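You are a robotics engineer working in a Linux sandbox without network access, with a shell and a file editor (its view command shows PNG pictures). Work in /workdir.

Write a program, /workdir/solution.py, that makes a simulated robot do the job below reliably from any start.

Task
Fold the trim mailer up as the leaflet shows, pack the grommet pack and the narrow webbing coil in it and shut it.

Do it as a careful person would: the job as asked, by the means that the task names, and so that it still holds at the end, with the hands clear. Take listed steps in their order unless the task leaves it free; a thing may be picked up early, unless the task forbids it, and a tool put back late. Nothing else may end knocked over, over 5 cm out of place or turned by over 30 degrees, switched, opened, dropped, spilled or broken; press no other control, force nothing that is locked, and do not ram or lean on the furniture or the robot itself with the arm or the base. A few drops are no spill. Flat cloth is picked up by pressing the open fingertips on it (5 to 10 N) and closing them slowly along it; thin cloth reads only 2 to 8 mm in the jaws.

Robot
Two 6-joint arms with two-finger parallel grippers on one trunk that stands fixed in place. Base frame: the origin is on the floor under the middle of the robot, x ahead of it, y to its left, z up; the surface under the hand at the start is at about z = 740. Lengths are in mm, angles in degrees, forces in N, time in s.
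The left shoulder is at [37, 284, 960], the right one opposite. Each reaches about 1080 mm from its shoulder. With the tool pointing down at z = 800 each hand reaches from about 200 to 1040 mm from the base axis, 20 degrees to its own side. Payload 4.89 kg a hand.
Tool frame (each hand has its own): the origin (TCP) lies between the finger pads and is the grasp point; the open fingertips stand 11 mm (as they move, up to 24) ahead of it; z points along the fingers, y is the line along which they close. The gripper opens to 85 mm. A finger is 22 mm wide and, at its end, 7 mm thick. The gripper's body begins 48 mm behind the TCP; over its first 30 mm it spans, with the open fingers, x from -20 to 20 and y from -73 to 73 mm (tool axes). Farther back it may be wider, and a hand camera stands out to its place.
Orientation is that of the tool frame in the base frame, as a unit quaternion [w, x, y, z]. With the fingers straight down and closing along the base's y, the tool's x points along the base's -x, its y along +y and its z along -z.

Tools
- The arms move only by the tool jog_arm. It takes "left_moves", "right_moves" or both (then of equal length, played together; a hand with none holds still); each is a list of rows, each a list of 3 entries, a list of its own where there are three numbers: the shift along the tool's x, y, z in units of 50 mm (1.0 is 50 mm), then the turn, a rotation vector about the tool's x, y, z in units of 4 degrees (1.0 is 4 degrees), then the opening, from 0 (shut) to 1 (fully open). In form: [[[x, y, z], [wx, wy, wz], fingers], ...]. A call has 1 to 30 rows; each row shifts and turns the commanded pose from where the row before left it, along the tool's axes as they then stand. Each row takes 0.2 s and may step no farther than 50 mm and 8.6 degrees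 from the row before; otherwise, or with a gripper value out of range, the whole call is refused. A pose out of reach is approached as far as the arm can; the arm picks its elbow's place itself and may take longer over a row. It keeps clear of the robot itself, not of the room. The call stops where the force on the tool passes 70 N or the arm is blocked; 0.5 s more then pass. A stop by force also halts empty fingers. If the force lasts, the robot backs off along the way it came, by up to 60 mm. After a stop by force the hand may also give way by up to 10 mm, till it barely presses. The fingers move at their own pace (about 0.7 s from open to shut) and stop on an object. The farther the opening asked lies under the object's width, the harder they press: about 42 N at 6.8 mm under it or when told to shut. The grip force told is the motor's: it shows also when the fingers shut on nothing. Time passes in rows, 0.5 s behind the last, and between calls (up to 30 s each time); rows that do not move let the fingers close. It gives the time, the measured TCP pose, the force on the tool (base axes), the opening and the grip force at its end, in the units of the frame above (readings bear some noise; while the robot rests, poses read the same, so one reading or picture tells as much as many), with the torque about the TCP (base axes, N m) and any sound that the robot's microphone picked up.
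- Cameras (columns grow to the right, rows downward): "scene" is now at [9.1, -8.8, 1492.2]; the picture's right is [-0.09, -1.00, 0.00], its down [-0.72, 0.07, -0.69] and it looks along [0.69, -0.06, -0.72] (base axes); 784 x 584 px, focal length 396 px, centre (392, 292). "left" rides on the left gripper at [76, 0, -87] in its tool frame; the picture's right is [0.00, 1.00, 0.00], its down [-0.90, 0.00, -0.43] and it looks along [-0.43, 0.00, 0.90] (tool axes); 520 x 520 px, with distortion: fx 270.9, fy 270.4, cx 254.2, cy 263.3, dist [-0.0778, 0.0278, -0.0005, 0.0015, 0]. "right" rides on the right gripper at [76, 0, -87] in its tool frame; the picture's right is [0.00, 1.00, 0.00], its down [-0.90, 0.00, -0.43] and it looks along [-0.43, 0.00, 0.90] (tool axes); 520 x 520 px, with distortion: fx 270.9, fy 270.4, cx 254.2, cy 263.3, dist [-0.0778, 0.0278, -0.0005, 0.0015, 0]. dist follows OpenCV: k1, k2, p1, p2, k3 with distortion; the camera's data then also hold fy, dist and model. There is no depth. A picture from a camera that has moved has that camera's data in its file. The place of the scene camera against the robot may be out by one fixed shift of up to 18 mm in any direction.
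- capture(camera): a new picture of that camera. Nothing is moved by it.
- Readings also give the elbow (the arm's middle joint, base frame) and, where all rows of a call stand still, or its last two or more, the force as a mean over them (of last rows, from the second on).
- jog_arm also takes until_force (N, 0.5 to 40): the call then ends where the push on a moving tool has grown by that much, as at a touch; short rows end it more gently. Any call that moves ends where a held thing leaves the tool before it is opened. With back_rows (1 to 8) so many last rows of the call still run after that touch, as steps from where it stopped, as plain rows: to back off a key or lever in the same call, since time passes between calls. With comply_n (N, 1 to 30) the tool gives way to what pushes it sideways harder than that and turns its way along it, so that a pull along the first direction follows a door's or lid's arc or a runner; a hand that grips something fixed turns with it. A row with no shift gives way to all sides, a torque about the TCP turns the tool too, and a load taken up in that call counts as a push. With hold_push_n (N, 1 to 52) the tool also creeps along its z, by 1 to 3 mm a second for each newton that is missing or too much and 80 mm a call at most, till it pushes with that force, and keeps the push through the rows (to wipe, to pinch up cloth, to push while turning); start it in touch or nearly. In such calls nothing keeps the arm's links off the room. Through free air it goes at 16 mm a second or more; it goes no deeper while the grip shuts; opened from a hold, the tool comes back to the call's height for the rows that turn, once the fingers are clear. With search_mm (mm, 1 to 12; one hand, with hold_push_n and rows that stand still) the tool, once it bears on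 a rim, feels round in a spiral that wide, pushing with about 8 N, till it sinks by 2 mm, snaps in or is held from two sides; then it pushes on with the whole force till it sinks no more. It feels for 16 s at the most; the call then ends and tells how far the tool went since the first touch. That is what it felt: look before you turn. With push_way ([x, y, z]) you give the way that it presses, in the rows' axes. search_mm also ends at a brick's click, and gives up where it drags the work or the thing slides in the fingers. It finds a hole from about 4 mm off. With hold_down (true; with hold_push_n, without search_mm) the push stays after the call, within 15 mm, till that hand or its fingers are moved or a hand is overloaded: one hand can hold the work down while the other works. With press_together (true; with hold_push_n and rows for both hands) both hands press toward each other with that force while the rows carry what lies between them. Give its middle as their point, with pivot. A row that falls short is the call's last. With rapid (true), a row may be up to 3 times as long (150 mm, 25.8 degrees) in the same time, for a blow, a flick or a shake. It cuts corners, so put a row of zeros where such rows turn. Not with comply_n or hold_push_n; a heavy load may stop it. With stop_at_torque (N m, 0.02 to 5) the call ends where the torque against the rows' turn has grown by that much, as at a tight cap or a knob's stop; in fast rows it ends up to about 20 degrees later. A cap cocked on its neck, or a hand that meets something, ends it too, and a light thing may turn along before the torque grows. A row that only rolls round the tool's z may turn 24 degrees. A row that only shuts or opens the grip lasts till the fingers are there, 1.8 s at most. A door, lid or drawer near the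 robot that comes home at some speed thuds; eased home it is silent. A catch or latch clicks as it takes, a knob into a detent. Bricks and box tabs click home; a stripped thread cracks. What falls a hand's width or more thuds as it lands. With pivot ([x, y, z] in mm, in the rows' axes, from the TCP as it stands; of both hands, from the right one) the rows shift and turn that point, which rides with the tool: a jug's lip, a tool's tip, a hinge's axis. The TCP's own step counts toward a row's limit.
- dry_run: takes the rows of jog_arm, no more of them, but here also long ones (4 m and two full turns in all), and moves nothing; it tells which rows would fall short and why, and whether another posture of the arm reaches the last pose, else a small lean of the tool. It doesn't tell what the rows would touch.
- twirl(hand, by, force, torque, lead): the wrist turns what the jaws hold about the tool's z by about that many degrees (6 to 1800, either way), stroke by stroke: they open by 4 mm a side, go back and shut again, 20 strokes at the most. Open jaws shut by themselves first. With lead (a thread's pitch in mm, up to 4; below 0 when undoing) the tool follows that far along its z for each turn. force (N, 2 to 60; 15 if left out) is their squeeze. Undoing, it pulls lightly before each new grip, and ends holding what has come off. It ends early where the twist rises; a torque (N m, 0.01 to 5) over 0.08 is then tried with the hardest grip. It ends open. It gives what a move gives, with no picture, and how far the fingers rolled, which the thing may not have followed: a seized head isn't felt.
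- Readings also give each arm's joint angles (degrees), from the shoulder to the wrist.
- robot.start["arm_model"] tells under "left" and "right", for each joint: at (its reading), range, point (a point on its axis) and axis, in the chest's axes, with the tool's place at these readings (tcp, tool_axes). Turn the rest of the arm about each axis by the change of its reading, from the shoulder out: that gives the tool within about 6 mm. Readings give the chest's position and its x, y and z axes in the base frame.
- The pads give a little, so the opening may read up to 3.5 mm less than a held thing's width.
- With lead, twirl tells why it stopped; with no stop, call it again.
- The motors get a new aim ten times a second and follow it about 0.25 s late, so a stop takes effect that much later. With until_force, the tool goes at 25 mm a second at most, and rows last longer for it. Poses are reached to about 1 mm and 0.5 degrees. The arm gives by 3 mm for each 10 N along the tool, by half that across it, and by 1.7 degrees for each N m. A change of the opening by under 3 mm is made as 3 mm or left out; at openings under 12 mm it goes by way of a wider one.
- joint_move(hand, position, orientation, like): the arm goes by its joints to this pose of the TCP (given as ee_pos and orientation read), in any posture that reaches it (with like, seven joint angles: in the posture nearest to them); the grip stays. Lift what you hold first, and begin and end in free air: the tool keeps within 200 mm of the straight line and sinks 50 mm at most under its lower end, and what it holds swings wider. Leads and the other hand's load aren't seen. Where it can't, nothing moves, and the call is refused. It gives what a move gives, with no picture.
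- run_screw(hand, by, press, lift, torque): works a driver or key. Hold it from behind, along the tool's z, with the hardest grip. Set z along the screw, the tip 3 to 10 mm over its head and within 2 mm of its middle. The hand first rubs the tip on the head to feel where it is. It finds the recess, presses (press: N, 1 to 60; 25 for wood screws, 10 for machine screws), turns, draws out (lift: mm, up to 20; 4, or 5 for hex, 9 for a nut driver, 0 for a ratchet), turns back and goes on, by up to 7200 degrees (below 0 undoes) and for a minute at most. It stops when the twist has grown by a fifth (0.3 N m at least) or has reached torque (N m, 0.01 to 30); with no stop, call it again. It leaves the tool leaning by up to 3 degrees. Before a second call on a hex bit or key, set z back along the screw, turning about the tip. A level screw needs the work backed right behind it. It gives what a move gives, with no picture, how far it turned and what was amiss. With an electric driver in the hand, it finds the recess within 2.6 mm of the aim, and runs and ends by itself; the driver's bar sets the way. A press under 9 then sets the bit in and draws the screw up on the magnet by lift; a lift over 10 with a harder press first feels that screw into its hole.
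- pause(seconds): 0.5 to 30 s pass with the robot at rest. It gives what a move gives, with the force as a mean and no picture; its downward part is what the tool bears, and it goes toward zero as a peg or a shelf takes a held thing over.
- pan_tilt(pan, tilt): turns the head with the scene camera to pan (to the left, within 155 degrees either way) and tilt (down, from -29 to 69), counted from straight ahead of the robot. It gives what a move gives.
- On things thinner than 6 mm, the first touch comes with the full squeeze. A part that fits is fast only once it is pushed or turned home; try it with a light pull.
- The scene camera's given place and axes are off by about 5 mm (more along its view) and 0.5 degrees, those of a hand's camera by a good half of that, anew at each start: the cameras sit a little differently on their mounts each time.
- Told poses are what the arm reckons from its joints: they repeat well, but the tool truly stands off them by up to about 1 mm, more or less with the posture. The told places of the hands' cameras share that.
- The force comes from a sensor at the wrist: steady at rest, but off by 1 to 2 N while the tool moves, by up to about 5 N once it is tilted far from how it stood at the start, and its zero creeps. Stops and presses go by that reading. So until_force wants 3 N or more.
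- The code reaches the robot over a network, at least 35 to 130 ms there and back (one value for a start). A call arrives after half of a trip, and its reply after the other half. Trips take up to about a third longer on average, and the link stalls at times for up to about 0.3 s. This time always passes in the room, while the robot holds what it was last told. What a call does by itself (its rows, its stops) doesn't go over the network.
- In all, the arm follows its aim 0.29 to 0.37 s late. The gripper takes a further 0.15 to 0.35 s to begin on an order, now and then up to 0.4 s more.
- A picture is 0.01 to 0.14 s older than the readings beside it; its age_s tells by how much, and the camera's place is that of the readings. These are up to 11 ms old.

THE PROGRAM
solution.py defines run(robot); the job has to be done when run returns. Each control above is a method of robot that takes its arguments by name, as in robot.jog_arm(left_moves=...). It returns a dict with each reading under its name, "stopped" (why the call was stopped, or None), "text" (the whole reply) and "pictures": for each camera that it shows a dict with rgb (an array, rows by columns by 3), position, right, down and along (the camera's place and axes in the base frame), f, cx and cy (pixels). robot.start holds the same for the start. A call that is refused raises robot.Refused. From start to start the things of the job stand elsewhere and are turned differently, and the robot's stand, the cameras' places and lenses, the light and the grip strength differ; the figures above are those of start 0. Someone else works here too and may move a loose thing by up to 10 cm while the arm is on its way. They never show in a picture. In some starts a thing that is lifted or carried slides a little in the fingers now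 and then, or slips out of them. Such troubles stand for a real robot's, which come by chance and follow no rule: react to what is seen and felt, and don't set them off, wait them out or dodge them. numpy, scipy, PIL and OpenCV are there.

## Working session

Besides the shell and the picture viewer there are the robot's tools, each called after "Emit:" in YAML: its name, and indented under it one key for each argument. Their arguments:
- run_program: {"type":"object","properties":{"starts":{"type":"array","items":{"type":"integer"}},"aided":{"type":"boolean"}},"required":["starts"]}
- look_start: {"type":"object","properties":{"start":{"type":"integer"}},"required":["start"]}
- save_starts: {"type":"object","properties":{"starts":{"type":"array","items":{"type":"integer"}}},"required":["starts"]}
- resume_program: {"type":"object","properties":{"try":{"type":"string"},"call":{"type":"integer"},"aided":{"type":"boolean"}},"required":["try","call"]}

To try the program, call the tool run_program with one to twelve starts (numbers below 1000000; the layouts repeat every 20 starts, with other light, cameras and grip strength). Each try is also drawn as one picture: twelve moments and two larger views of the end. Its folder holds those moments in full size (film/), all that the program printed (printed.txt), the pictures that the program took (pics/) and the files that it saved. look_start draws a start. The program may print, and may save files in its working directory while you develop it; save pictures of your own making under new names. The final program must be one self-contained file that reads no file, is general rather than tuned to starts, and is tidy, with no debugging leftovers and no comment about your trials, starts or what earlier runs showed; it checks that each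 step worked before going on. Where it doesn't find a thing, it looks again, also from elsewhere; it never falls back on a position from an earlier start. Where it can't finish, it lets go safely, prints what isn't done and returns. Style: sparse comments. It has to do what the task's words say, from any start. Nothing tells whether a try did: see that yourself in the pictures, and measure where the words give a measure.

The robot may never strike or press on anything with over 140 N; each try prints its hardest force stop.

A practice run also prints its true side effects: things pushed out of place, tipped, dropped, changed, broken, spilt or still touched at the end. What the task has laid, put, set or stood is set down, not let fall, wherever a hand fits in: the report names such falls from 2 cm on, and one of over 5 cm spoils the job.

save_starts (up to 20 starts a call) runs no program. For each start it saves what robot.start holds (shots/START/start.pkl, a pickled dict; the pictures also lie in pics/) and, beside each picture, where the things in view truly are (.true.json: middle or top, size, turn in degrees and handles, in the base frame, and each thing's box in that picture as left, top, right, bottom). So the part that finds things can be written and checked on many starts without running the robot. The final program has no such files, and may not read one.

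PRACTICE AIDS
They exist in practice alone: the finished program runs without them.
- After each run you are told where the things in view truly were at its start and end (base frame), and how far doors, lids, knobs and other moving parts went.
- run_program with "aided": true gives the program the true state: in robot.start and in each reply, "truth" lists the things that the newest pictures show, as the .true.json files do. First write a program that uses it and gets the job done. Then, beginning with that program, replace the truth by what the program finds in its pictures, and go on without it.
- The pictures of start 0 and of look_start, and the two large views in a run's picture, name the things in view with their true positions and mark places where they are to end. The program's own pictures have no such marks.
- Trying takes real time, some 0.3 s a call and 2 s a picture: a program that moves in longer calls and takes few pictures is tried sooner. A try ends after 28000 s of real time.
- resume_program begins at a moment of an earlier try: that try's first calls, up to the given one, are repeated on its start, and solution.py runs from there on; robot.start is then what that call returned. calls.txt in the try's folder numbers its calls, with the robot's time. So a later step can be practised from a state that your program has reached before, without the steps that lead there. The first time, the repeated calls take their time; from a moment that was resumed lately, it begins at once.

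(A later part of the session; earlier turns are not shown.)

View /workdir/z.png

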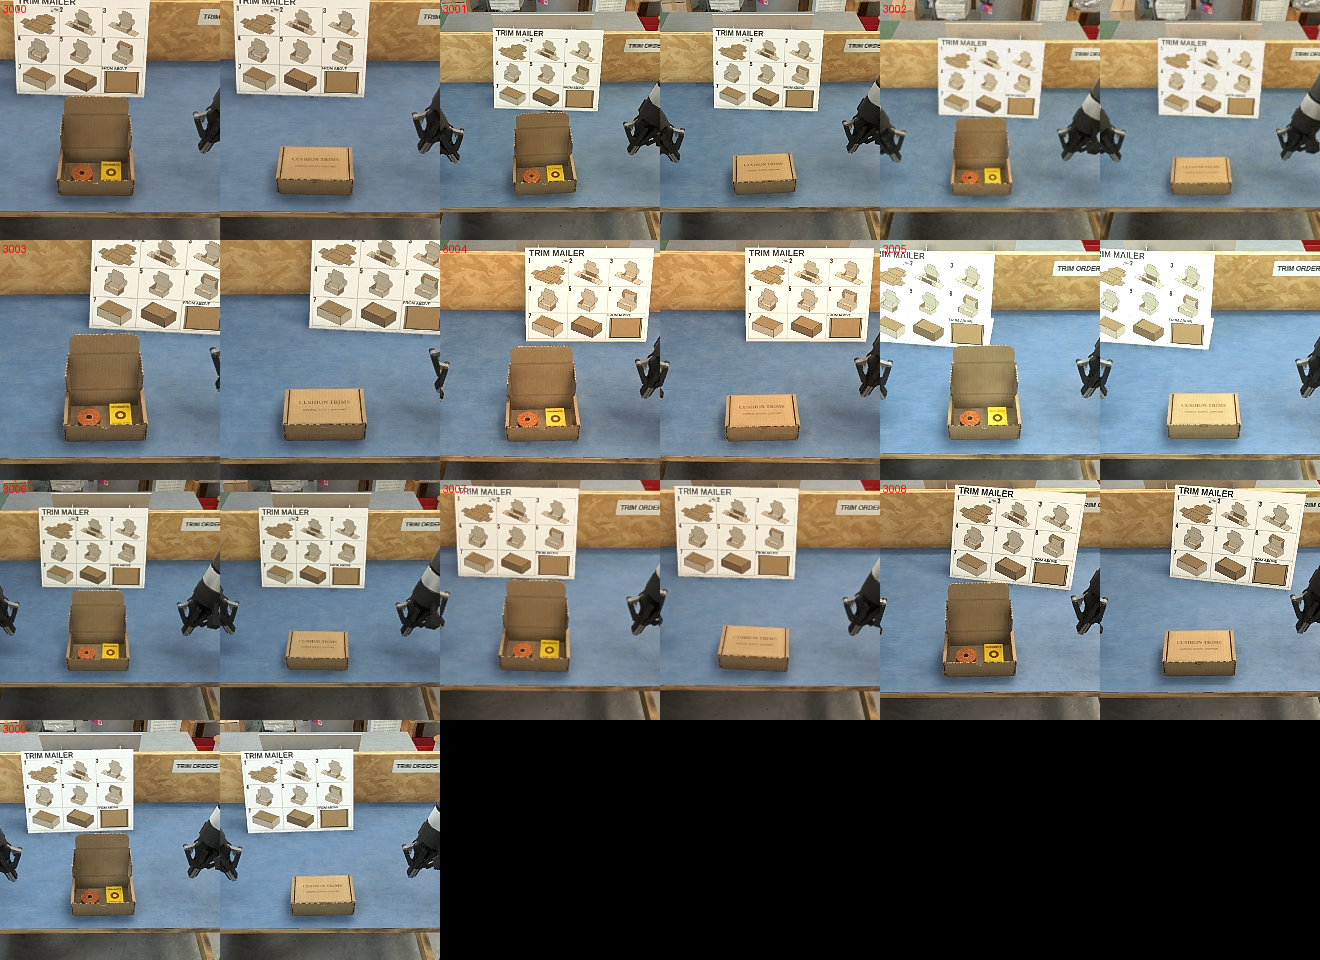

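View /workdir/runs/087_start3007/film.png

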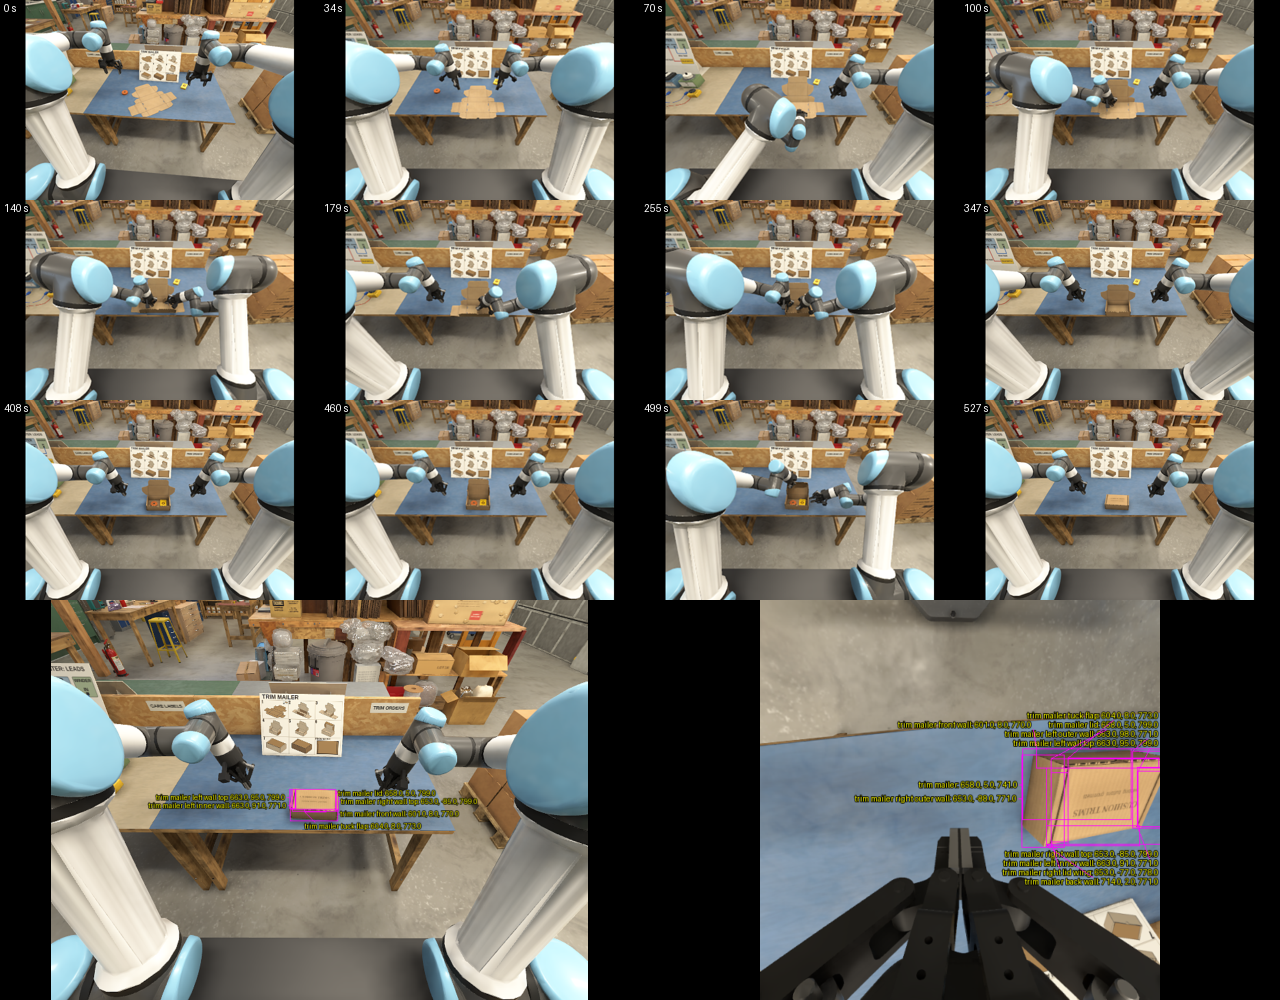

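```bash
cd /workdir && grep -n "could not be held down" -B32 -A8 solution.py | sed -n 1,120p; sed -n 1372,1482p solution.py; ls runs/087_start3007 runs/087_start3007/pics | tail -30
```

```text
863-                places = [search_card(scene, self.box, shapes[k], range(-45, 46, 3))[0] for k in (0, -1)]
864-                for frame in [self.box, *places]:
865-                    shape = min(shapes, key=lambda angles: self.misfit(views, frame, angles))
866-                    other = self.fit(views, frame, shape, () if shape is shapes[0] else goal)
867-                    best = other if other[0] < .7 * best[0] - 1 else best
868-            if best[0] < tolerance:
869-                _, self.box, self.angles = best
870-                return self.mark_articles(scene)
871-            self.unpin()
872-        raise Failure('the mailer was not seen in a shape that it could have')
873-
874-    # ------------------------------------------------------------ creasing
875-
876-    def on_floor(self, u, v, rot):
877-        return self.box.pose((u, v, CARD + standoff(rot, UP)), rot)
878-
879-    def hover(self, side, pose):
880-        """Takes a hand over the mailer and makes sure that the mailer was not moved meanwhile."""
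881-        self.unpin()
882-        self.rig.move(side, pose)
883-        if self.misfit([self.rig.look(-side)]) > 25:
884-            raise Failure('the mailer is no longer where it was seen')
885-
886-    def pin(self, side, pose, newtons=32.):
887-        """Presses the mailer to the bench and keeps it so while the other hand works."""
888-        rig = self.rig
889-        self.touch_down(side, pose)
890-        self.holder = side
891-        rig.bear(side, -newtons * UP, slack=4., tries=2)
892-        rig.play({side: [rig.aim[side]] * 3}, hold_push_n=newtons + float(np.clip(rig.zero[side][2], -6, 6)),
893-                 hold_down=True, push_way=(-UP @ rig.aim[side].rot).tolist())
894-        if rig.force(side)[2] < newtons / 2:
895:            raise Failure('the mailer could not be held down')
896-
897-    def hold(self, side, pose, newtons=32., over=110.):
898-        self.hover(side, pose.shifted(over * UP))
899-        self.pin(side, pose, newtons)
900-
901-    def hold_floor(self, side):
902-        if self.holder != side:
903-            self.hold(side, self.on_floor(side * 4, 11, leaning(side, 26, -40, 42)))
    def steering(self, side, lid, tuck):
        """The front fingertip on the tuck flap's face; with the flap bent right over, the rear one meets the lid."""
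        rot = attitude((0, -1), np.interp(lid, (0, 55, 75), (-15, 4, 22)), (side, 0))
        give = np.interp(lid, (0, 40), (0, 5))
        return self.at_face('tuck', (0, TUCK_V + 25), {'lid': lid, 'tuck': tuck}, rot, 39., -np.sign(rot[1, 1]), give)

    def on_lid(self, side, lid):
        """The rear fingertip on the lid, the front one drawing clear as the lid goes down."""
        rot = attitude((0, -1), np.interp(lid, (73, 78, 90), (18, 1, -12)), (side, 0))
        gap = np.interp(lid, (73, 78), (39, 58))
        return self.at_face('lid', (0, TUCK_V - 46), {'lid': lid}, rot, gap, np.sign(rot[1, 1]), 1.)

    def steer_tuck(self, side):
        """Lowers the lid with the tuck flap bent so far over that it enters behind the front wall."""
        rig, lid, rest = self.rig, max(self.angles['lid'] - 2, 0.), self.angles['tuck']
        leg = [(lid, rest), *[(a, max(b, rest)) for a, b in ((15, rest + 20), (40, 94)) if a > lid + 8], (55, 118)]
        start = self.steering(side, lid, rest)
        rig.move(side, start.shifted(70 * UP), start.shifted(12 * UP))
        rig.push(side, *[self.steering(side, a, np.interp(a, *zip(*leg)))
                         for a in np.r_[np.linspace(lid, 55, 19), sweep(55, 74, 3)]], step=8.)
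        rig.push(side, *[self.on_lid(side, a) for a in sweep(73, 78, 1)], step=3.)

    def shut(self, side):
        """One hand pins the box by the top of a side wall, clear of the wing, and the other works the lid."""
        rig, rot = self.rig, leaning(-side, 58)
        self.hold(-side, self.box.pose((-side * 91, 8, RIM_Z), rot, 26., side * np.sign(rot[0, 1])), 17., 40.)
        if self.angles.get('tuck', 0.) < 20:
            self.bend_tuck(side)
        elif 15 < self.angles['lid'] < 72:
            self.raise_lid(side)
        if self.angles['lid'] < 72:
            self.steer_tuck(side)
        else:
            rig.move(side, self.on_lid(side, 78).shifted(70 * UP), self.on_lid(side, 78).shifted(15 * UP))
        rig.push(side, *[self.on_lid(side, a) for a in sweep(78, 93, 2)], step=5.)
        rig.wait(2)
        rig.move(side, rig.aim[side].shifted(60 * UP), self.standby(side))
        self.unpin()

    def is_shut(self):
        if self.angles['lid'] > 75:
            self.angles['lid'] = min((88., 83., 76.), key=lambda angle: self.misfit(
                self.views.values(), angles={**self.angles, 'lid': angle}) - angle / 10)
        return self.angles['lid'] > 85

    # ------------------------------------------------------------ the whole job

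    def stands(self, crease, angle):
        """Whether a crease was seen to keep its angle; ears and wings mostly show against other card."""
        if self.angles[crease] < angle - 13:
            return False
        if crease[0] in ('front ear', 'back ear', 'wing'):
            return relief(self.views[crease[1]], self.box, self.angles, crease) > .6
        return True

    def plan(self):
        """The steps in the leaflet's order."""
        def ears(side):
            return [Step(f'fold the {SIDES[side]} {wall} ear', partial(self.fold_ear, side, wall),
                         {(wall + ' ear', side): 90.}) for wall in ('back', 'front')]
        return [
            Step('line the blank up', self.line_up, {}),
            Step('lift the back wall', self.lift_back, {'back': 62., 'lid': 0.}),
            Step('crease the back wall', self.crease_back, {'back': 83.}),
            Step('raise the front wall', self.raise_front, {'front': 83.}),
            *ears(RIGHT),
            Step('draw the mailer to the edge', partial(self.draw_to_edge, LEFT), {}, self.at_brink),
            *ears(LEFT),
            Step('square the walls', partial(self.square_walls, LEFT), {'front': 85., 'back': 85.}),
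            *[Step(f'roll the {SIDES[side]} wall', partial(self.fold_side, side),
                   {(name, side): 90. for name in ('outer', 'top', 'inner')}, partial(self.is_seated, side))
              for side in SIDES],
            Step('set the box back', partial(self.slide_back, RIGHT), {}, lambda: self.depth() > 75),
            *[Step(f'pack the {article.name}', partial(self.pack, article), {}, partial(self.is_packed, article))
              for article in ARTICLES],
            *[Step(f'fold the {SIDES[side]} wing', partial(self.fold_wing, side), {('wing', side): 90.})
              for side in SIDES],
            Step('shut the lid', partial(self.shut, LEFT), {'lid': 90., 'tuck': 90.}, self.is_shut),
        ]

    def perform(self, step):
        """Does a step, looks at what came of it, and does it again if need be."""
        for _ in range(4):
            try:
                if self.views and ('outer', RIGHT) not in self.angles:
                    while self.clear_way(margin=8.):
                        self.locate()
                step.action()
            except Failure as trouble:
                print(f'Trying to {step.name}: {trouble}.')
                self.withdraw()
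                if not self.views:
                    continue
                self.locate(step.goal, in_doubt=True)
            else:
                self.locate(step.goal)
            if step.check() if step.check else all(self.stands(*crease) for crease in step.goal.items()):
                return
        raise Failure(f'four tries to {step.name} were in vain')


def run(robot):
    job = Job(robot)
    steps = job.plan()
    try:
        while steps:
            job.perform(steps[0])
            steps.pop(0)
    except (Failure, robot.Refused) as trouble:
        print(f'Stopped: {trouble}. Not done: {", ".join(step.name for step in steps)}.')
        job.withdraw()
275_scene.json
275_scene.png
287_left.json
287_left.png
288_right.json
288_right.png
289_scene.json
289_scene.png
301_left.json
301_left.png
302_right.json
302_right.png
303_scene.json
303_scene.png
305_left.json
305_left.png
313_left.json
313_left.png
314_right.json
314_right.png
315_scene.json
315_scene.png
317_left.json
317_left.png
341_left.json
341_left.png
342_right.json
342_right.png
343_scene.json
343_scene.png
```

```bash
cd /workdir && cmp solution.py dev/cand_087.py && sed -n 1,420p solution.py
```

```text
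"""Folds a roll-end mailer from its flat blank, packs two articles in it and shuts it."""
from collections import Counter, namedtuple
from functools import partial

import cv2
import numpy as np
from scipy.optimize import least_squares
from scipy.spatial.transform import Rotation

LEFT, RIGHT = -1, 1
SIDES = {LEFT: 'left', RIGHT: 'right'}
UP = np.array([0., 0., 1.])
OPEN = 85.
CARD = 2.8
BENCH_Z, BENCH_DEPTH = 740., 390.


class Failure(Exception):
    pass


def vec(*a):
    return np.array(a, float)


def unit(a):
    a = np.asarray(a, float)
    return a / np.linalg.norm(a)


def sind(a):
    return np.sin(np.radians(a))


def cosd(a):
    return np.cos(np.radians(a))


def wrap(a, period=360.):
    return (a + period / 2) % period - period / 2


def sweep(start, end, step):
    return np.linspace(start, end, int(abs(end - start) / step - 1e-6) + 2)[1:]


def spin(axis, angle):
    return Rotation.from_rotvec(unit(axis) * np.radians(angle)).as_matrix()


def turn_between(a, b):
    return Rotation.from_matrix(a.T @ b).as_rotvec()


def heading(angle):
    return vec(cosd(angle), sind(angle), 0)


def attitude(lean=(1, 0), tilt=0., camera=(0, -1)):
    """Tool axes, the wrist leaning by tilt toward lean and the camera on the side named."""
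    upright = np.column_stack([unit([*camera, 0]), np.cross(-UP, unit([*camera, 0])), -UP])
    return spin(np.cross(UP, [*lean, 0]), tilt) @ upright


def leaning(side, tilt, toward=0., roll=None):
    """The wrist leaning out to one side, swung toward the back by toward; the camera in front."""
    roll = toward if roll is None else roll
    return attitude((side * cosd(toward), sind(toward)), tilt, (side * sind(roll), -cosd(roll)))


def tip_reach(gap):
    """How far the fingertips stand ahead of the TCP."""
    return np.sqrt(57.5 ** 2 - (gap / 2 - 5.7) ** 2) - 33.


class Pose(namedtuple('Pose', 'tcp rot gap')):
    def shifted(self, shift):
        return self._replace(tcp=self.tcp + shift)

    def backed(self, way):
        return self.shifted(-way * self.rot[:, 2])

    def tip(self, finger=0):
        return self.tcp + self.rot @ [0, finger * self.gap / 2, tip_reach(self.gap)]

    def hulls(self):
        """The gripper as convex parts: two for each finger, and last the body with the camera."""
        def section(xs, ys, z):
            return [(x, y, z) for x in xs for y in ys]
        tip, half, parts = tip_reach(self.gap), self.gap / 2, []
        for s in (1, -1):
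            knee = section((-14, 14), (s * (half - 1), s * (half + 30)), tip - 45)
            parts += [knee + section((-12, 12), (s * (half - 1), s * (half + 11)), tip),
                      knee + section((-20, 20), (0, s * 73), -70)]
        parts.append(section((-56, 102), (-45, 45), -80) + section((-56, 60), (-45, 45), -220))
        return [self.tcp + np.array(part) @ self.rot.T for part in parts]


class Frame:
    """A place on the bench. For the mailer: u to the right, v toward the lid, z up from the bench."""

    def __init__(self, origin, yaw):
        self.origin, self.yaw = np.array(origin, float), wrap(yaw)
        self.axes = spin(UP, yaw)

    def point(self, p):
        return self.origin + np.asarray(p, float) @ self.axes.T

    def local(self, p):
        return (np.asarray(p, float) - self.origin) @ self.axes

    def pose(self, tip, rot, gap=0., finger=0):
        """The pose that puts the point between the fingertips, or the tip of one pad, at tip."""
        rot = self.axes @ rot
        return Pose(self.point(tip) - rot @ [0, finger * gap / 2, tip_reach(gap)], rot, gap)


# The die cut: each panel's parent, a point and the way of its crease, and its outline.
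WALL_V, LID_V, TUCK_V = 56.4, 114., 223.8
OUTER_U, TOP_U, INNER_U, END_U, EAR_U, WING_U = 93.4, 151.3, 158.1, 212., 89.9, 81.9
RIM_Z = 60.7


def mirrored(half):
    return half + [(-u, v) for u, v in half[::-1]]


def die_cut():
    panels = {
        'base': (None, None, None, mirrored([(OUTER_U, -WALL_V), (OUTER_U, WALL_V)])),
        'front': ('base', (0, -WALL_V), (-1, 0), mirrored(
            [(EAR_U, -WALL_V), (EAR_U, -113), (10.5, -113), (9, -107.5), (4.5, -103.5)])),
        'back': ('base', (0, WALL_V), (1, 0), mirrored([(EAR_U, WALL_V), (EAR_U, LID_V)])),
        'lid': ('back', (0, LID_V), (1, 0), mirrored([(WING_U, LID_V), (WING_U, TUCK_V)])),
        'tuck': ('lid', (0, TUCK_V), (1, 0), mirrored(
            [(76.5, TUCK_V), (76.5, 254), (74, 264), (66, 272), (56, 275)])),
    }
    ear = [(EAR_U, 59), (137, 59), (141, 63), (141, 95.5), (116, 109), (EAR_U, 111)]
    for s in (LEFT, RIGHT):
        def add(name, parent, u, outline):
            panels[name, s] = (parent, (s * u, 0), (0, -s), [(s * a, b) for a, b in outline])
        add('front ear', 'front', EAR_U, [(u, -v) for u, v in ear])
        add('back ear', 'back', EAR_U, ear)
        add('outer', 'base', OUTER_U, [(OUTER_U, -57), (TOP_U, -57), (TOP_U, 57), (OUTER_U, 57)])
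        add('top', ('outer', s), TOP_U, [(TOP_U, -53), (INNER_U, -53), (INNER_U, 53), (TOP_U, 53)])
        add('inner', ('top', s), INNER_U, [
            (INNER_U, -53), (END_U, -49.8), (END_U, -40), (215, -38), (215, -21), (END_U, -19),
            (END_U, 19), (215, 21), (215, 38), (END_U, 40), (END_U, 49.8), (INNER_U, 53)])
        add('wing', 'lid', WING_U, [(WING_U, 116.5), (89, 118), (97, 123), (107, 133), (118, 147),
                                    (129.5, 164), (129.5, 200), (WING_U, 216.5)])
    return panels


PANELS = die_cut()


def fold(angles):
    """For each panel the turn and shift that take its flat place to its folded one."""
    placed = {}
    for name, (parent, point, way, _) in PANELS.items():
        if parent is None:
            placed[name] = np.eye(3), vec(0, 0, CARD / 2)
            continue
        rot, shift = placed[parent]
        bend, point = spin([*way, 0], angles.get(name, 0.)), vec(*point, 0)
        placed[name] = rot @ bend, shift + rot @ (point - bend @ point)
    return placed


def outlines(angles):
    return {name: np.pad(PANELS[name][3], ((0, 0), (0, 1))) @ rot.T + shift
            for name, (rot, shift) in fold(angles).items()}


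def spot_on(panel, spot, angles):
    """Where a point of the flat blank lies once folded, and how its panel is turned."""
    rot, shift = fold(angles)[panel]
    return rot @ vec(*spot, 0) + shift, rot


def standoff(rot, normal, finger=0):
    """How far from a face the tip of one pad, or of both when shut, is as the finger touches it."""
    corners = [(x * a, y * b, z) for x, y, z in ((11, 7, 0), (7.5, 12.5, -7), (11, 7, -10))
               for a in (1, -1) for b in ((0, finger) if finger else (1, -1))]
    return -(corners @ rot.T @ normal).min()


# ---------------------------------------------------------------- pictures

class View:
    """One picture. mount corrects the camera's told place: a shift and a turn in its own axes."""

    def __init__(self, name, shot, mount):
        self.name, self.mount = name, mount
        self.rgb = np.asarray(shot['rgb'])[..., :3].astype(np.float32)
        self.place = np.array(shot['position'], float)
        self.axes = Rotation.from_matrix(np.column_stack(
            [shot['right'], shot['down'], shot['along']])).as_matrix()
        self.focal = vec(shot['f'], shot.get('fy') or shot['f'])
        self.centre = vec(shot['cx'], shot['cy'])
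        self.dist = np.zeros(5) if shot.get('dist') is None else np.array(shot['dist'], float)
        self.warmth = self.rgb[..., 0] - self.rgb[..., 2]
        smooth = cv2.GaussianBlur(self.rgb, (0, 0), .7)
        self.hue, self.sat, val = cv2.split(cv2.cvtColor(smooth / 255, cv2.COLOR_RGB2HSV))
        self.dark = val < .2
        self.bench = (self.hue > 170) & (self.hue < 250) & (self.sat > .05) & ~self.dark
        self.blue = self.bench & (self.warmth < np.percentile(np.r_[self.warmth[self.bench], -1], 30) * .45)
        self.warm = (self.hue > 8) & (self.hue < 80) & (self.sat > .15) & (smooth[..., 0] - smooth[..., 2] > 25)

    def eye(self):
        return self.place + self.axes @ self.mount[:3]

    def project(self, points):
        axes = self.axes @ Rotation.from_rotvec(np.radians(self.mount[3:])).as_matrix()
        seen = (np.asarray(points, float) - self.eye()) @ axes
        depth = np.maximum(seen[..., 2], 20.)
        x, y = np.clip(seen[..., 0] / depth, -3, 3), np.clip(seen[..., 1] / depth, -3, 3)
        k1, k2, p1, p2, k3 = self.dist
        r = x * x + y * y
        gain = 1 + r * (k1 + r * (k2 + r * k3))
        bent = np.stack([x * gain + 2 * p1 * x * y + p2 * (r + 2 * x * x),
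                         y * gain + 2 * p2 * x * y + p1 * (r + 2 * y * y)], -1)
        return self.centre + self.focal * bent

    def inside(self, pixels, margin=0):
        size = vec(*self.warmth.shape[::-1])
        return ((pixels >= margin) & (pixels <= size - 1 - margin)).all(-1)

    def sample(self, image, pixels):
        where = pixels.astype(np.float32).reshape(len(pixels), -1, 2)
        return cv2.remap(image.astype(np.float32), where, None, cv2.INTER_LINEAR).reshape(pixels.shape[:-1])

    def chart(self, image, xs, ys, z):
        """The image laid onto a level plane; rows run along x, columns along y."""
        grid = np.stack(np.broadcast_arrays(xs[:, None], ys[None, :], z), -1)
        return self.sample(image, self.project(grid))

    def hide(self, hulls):
        """Takes the grippers, whose grey may pass for the bench's blue, out of the colour masks."""
        free = np.ones(self.warmth.shape, np.uint8)
        for points in hulls:
            cv2.fillConvexPoly(free, cv2.convexHull(np.int32(self.project(points))), 0)
        self.bench, self.blue, self.warm = (mask & (free > 0) for mask in (self.bench, self.blue, self.warm))

    def paint(self, solids):
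        mask = np.zeros(self.warmth.shape, np.uint8)
        for top, bottom in solids:
            a, b = (np.round(self.project(face) * 8).astype(np.int32) for face in (top, bottom))
            sides = np.stack([a, np.roll(a, 1, 0), np.roll(b, 1, 0), b], 1)
            for face in [a, b, *sides]:
                cv2.fillPoly(mask, [face], 1, shift=3)
        return mask


def densify(outline, step):
    """Points along a closed outline, with the way it runs at each, clear of its corners."""
    points, ways = [], []
    for a, b in zip(np.array(outline, float), np.roll(np.array(outline, float), -1, 0)):
        n = int(np.linalg.norm(b - a) / step)
        points += [a + (b - a) * (k + .5) / n for k in range(n)]
        ways += [unit(b - a)] * n
    return np.pad(points, ((0, 0), (0, 1))), np.pad(ways, ((0, 0), (0, 1)))


RIMS = {name: densify(panel[3], 5.) for name, panel in PANELS.items()}
RIM_PANEL = [name for name, (points, _) in RIMS.items() for _ in points]


def card_rims(frame, angles):
    """Points on the middle of every card edge, with the edge's way and the panel's normal."""
    points, ways, normals = [], [], []
    for name, (rot, shift) in fold(angles).items():
        points.append(RIMS[name][0] @ rot.T + shift)
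        ways.append(RIMS[name][1] @ rot.T)
        normals.append(np.tile(rot[:, 2], (len(points[-1]), 1)))
    return frame.point(np.vstack(points)), np.vstack(ways) @ frame.axes.T, np.vstack(normals) @ frame.axes.T


def card_solids(frame, angles):
    placed = fold(angles)
    return [tuple(frame.point(outline + s * CARD / 2 * placed[name][0][:, 2]) for s in (1, -1))
            for name, outline in outlines(angles).items()]


def find_edges(view, pixels, outward, reach):
    """Along each outward line, where the warm card gives way to the blue bench."""
    steps = np.arange(-reach - 3, reach + 3.01, .5)
    line = pixels[:, None] + outward[:, None] * steps[None, :, None]
    warmth = view.sample(view.warmth, line)
    bench, card = view.sample(view.bench, line), view.sample(view.warm, line)
    drop = (warmth[:, 4:-8] - warmth[:, 8:-4]) * (bench[:, 12:] > .5) * (card[:, :-12] > .5)
    best = np.argmax(drop * (1 - .3 * np.abs(steps[6:-6]) / reach), 1)
    rows = np.arange(len(pixels))
    window = warmth[rows[:, None], best[:, None] + np.arange(13)]
    high, low = window[:, :2].mean(1), window[:, -2:].mean(1)
    share = np.clip((window - low[:, None]) / np.maximum(high - low, 1)[:, None], 0, 1)
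    return steps[best] - .25 + share.sum(1) / 2, (drop[rows, best] > 15) & (high - low > 30)


def match_outline(view, frame, angles, reach):
    """Pairs the model's outline against the bench with the one in the picture."""
    points, ways, normals = card_rims(frame, angles)
    middle = view.project(points)
    along = view.project(points + ways) - middle
    across = along[:, ::-1] * [1, -1] / np.maximum(np.linalg.norm(along, axis=1), 1e-6)[:, None]
    model = view.paint(card_solids(frame, angles))
    thick = ((view.project(points + normals * CARD / 2) - middle) * across).sum(1)
    clear = np.abs(thick)[:, None] + 2.
    covered = [view.sample(model, middle + s * across * clear) > .5 for s in (1, -1)]
    side = np.where(covered[0], -1, 1)
    face, outward = np.where(thick * side > 0, CARD / 2, -CARD / 2), across * side[:, None]
    pixels = view.project(points + normals * face[:, None])
    keep = np.flatnonzero((covered[0] != covered[1]) & view.inside(pixels, 5)
                          & (view.sample(model, pixels + 4 * outward) < .5))
    if not len(keep):
        return keep, face[keep], outward[keep], pixels[keep]
    offset, found = find_edges(view, pixels[keep], outward[keep], reach)
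    keep = keep[found]
    return keep, face[keep], outward[keep], pixels[keep] + outward[keep] * offset[found, None]


def fit_card(views, frame, angles, loose=(), calibrate=(), reaches=(10, 5, 3)):
    """Fits the mailer's place, the loose creases and the named cameras' mounts to the pictures.

    Returns the frame, the angles and, for each panel, how many edge points agree.
    """
    mounts = list({view.name: view.mount for view in views if view.name in calibrate}.values())
    start = np.concatenate([frame.origin[:2], [frame.yaw], [angles.get(n, 0.) for n in loose], *mounts])
    spread = np.concatenate([[30, 30, 10], [20] * len(loose), [3, 3, 6, .4, .4, .4] * len(mounts)])
    prior = np.where(np.arange(len(start)) < 3 + len(loose), start, 0.)

    def state(x):
        for k, mount in enumerate(mounts):
            mount[:] = x[3 + len(loose) + 6 * k:][:6]
        return Frame([x[0], x[1], frame.origin[2]], x[2]), {**angles, **dict(zip(loose, x[3:]))}

    def misses(x, matches):
        points, _, normals = card_rims(*state(x))
        return np.concatenate([
            ((view.project(points[keep] + normals[keep] * face[:, None]) - found) * outward).sum(1)
            for view, (keep, face, outward, found) in zip(views, matches)])

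    x = start
    for reach in reaches:
        matches = [match_outline(view, *state(x), reach) for view in views]
        x = least_squares(lambda y: np.r_[misses(y, matches), (y - prior) / spread], x, loss='soft_l1',
                          f_scale=reach / 6, x_scale=spread, max_nfev=12).x
    good = np.concatenate([match[0] for match in matches])[np.abs(misses(x, matches)) < 1.3]
    return (*state(x), Counter(RIM_PANEL[k] for k in good))


def shadow(points, eye, z):
    """Where points appear on the level plane z, seen from the eye."""
    rays = points - eye
    return (eye + rays * (z - eye[2]) / np.minimum(rays[:, 2:], -15))[:, :2]


def misfit(view, frame, angles, bench, others=()):
    """The bench area in cm2 that belies the model: bare within its silhouette, or card just outside it."""
    cell, z = 2., frame.origin[2]
    xs, ys = bench.origin[0] + np.arange(10, BENCH_DEPTH, cell), np.arange(-400, 400, cell)
    shape = np.zeros((len(xs), len(ys)), np.uint8)
    for face in (face for solid in card_solids(frame, angles) for face in solid):
        corners = (shadow(face, view.eye(), z) - (xs[0], ys[0])) / cell
        cv2.fillPoly(shape, [np.int32(corners[:, ::-1] * 8)], 1, shift=3)
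    core = cv2.erode(shape, np.ones((5, 5))) > 0
    band = cv2.dilate(shape, np.ones((25, 25))) > cv2.dilate(shape, np.ones((5, 5)))
    for other in others:
        band &= np.hypot(xs[:, None] - other.origin[0], ys - other.origin[1]) > 75
    cells = view.chart(view.blue, xs, ys, z)[core].sum() + view.chart(view.warm, xs, ys, z)[band].sum()
    return float(cells) * cell ** 2 / 100


def relief(view, frame, angles, panel):
    """How plainly, from 0 to 1, a flap's free edges show near its expected angle, even against other card."""
    grey = cv2.GaussianBlur(np.log(view.rgb[..., 0] + 10), (0, 0), 1.)
    slope = np.hypot(cv2.Sobel(grey, cv2.CV_32F, 1, 0), cv2.Sobel(grey, cv2.CV_32F, 0, 1))
    slope = cv2.dilate(np.minimum(slope / .4, 1), np.ones((3, 3)))
    slope[cv2.dilate(view.dark.astype(np.uint8), np.ones((7, 7))) > 0] = 0
    points = RIMS[panel][0]
    points = points[np.abs(points[:, 0] - PANELS[panel][1][0]) > 12]
    places = [fold({**angles, panel: angles[panel] + off})[panel] for off in range(-6, 13, 3)]
    return max(view.sample(slope, view.project(frame.point(points @ rot.T + shift))).mean() for rot, shift in places)


def search_card(view, frame, angles, turns=range(0, 360, 4)):
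    """The rough place of the mailer anywhere on the bench, and how well it matches there."""
    cell, half, z, eye = 4., 100, frame.origin[2], view.eye()
    xs, ys = np.arange(100, 1450, cell), np.arange(-850, 850, cell)
    votes = view.chart(view.warm, xs, ys, z) - view.chart(view.bench, xs, ys, z)
    best = (-np.inf,)
    for turn in turns:
        shape = np.zeros((2 * half + 1,) * 2, np.uint8)
        for outline in outlines(angles).values():
            corners = shadow(Frame(frame.origin, frame.yaw + turn).point(outline), eye, z) - frame.origin[:2]
            cv2.fillPoly(shape, [np.round(corners[:, ::-1] / cell + half).astype(np.int32)], 1)
        ring = cv2.dilate(shape, np.ones((13, 13), np.uint8)) - shape
        pattern = (shape / shape.sum() - ring / ring.sum()).astype(np.float32)
        _, score, _, (col, row) = cv2.minMaxLoc(cv2.matchTemplate(votes, pattern, cv2.TM_CCORR))
        best = max(best, (score / 2, xs[row + half], ys[col + half], frame.yaw + turn))
    return Frame([best[1], best[2], z], best[3]), best[0]


Article = namedtuple('Article', 'name width length height')
ARTICLES = (Article('grommet pack', 52., 80., 17.), Article('webbing coil', 56., 56., 16.))


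def footprint(article):
    if article.length > article.width:
        return vec(*mirrored([(article.width / 2, -article.length / 2), (article.width / 2, article.length / 2)]))
    return np.array([heading(angle)[:2] for angle in range(0, 360, 15)]) * article.width / 2


def match_article(view, thing, mailer, article, z, near):
    """Lays the article's silhouette over a thing on the bench; returns its place if that fits."""
    top, eye, window = z + article.height, view.eye(), np.arange(-100., 101.)
    thing, bench, ground = (view.chart(mask, near[0] + window, near[1] + window, top)
                            for mask in (thing, view.bench, view.bench | mailer))
    sink, best = article.height / (eye[2] - z), (-np.inf,)
    for yaw in range(0, 180 if article.length > article.width else 1, 2):
```

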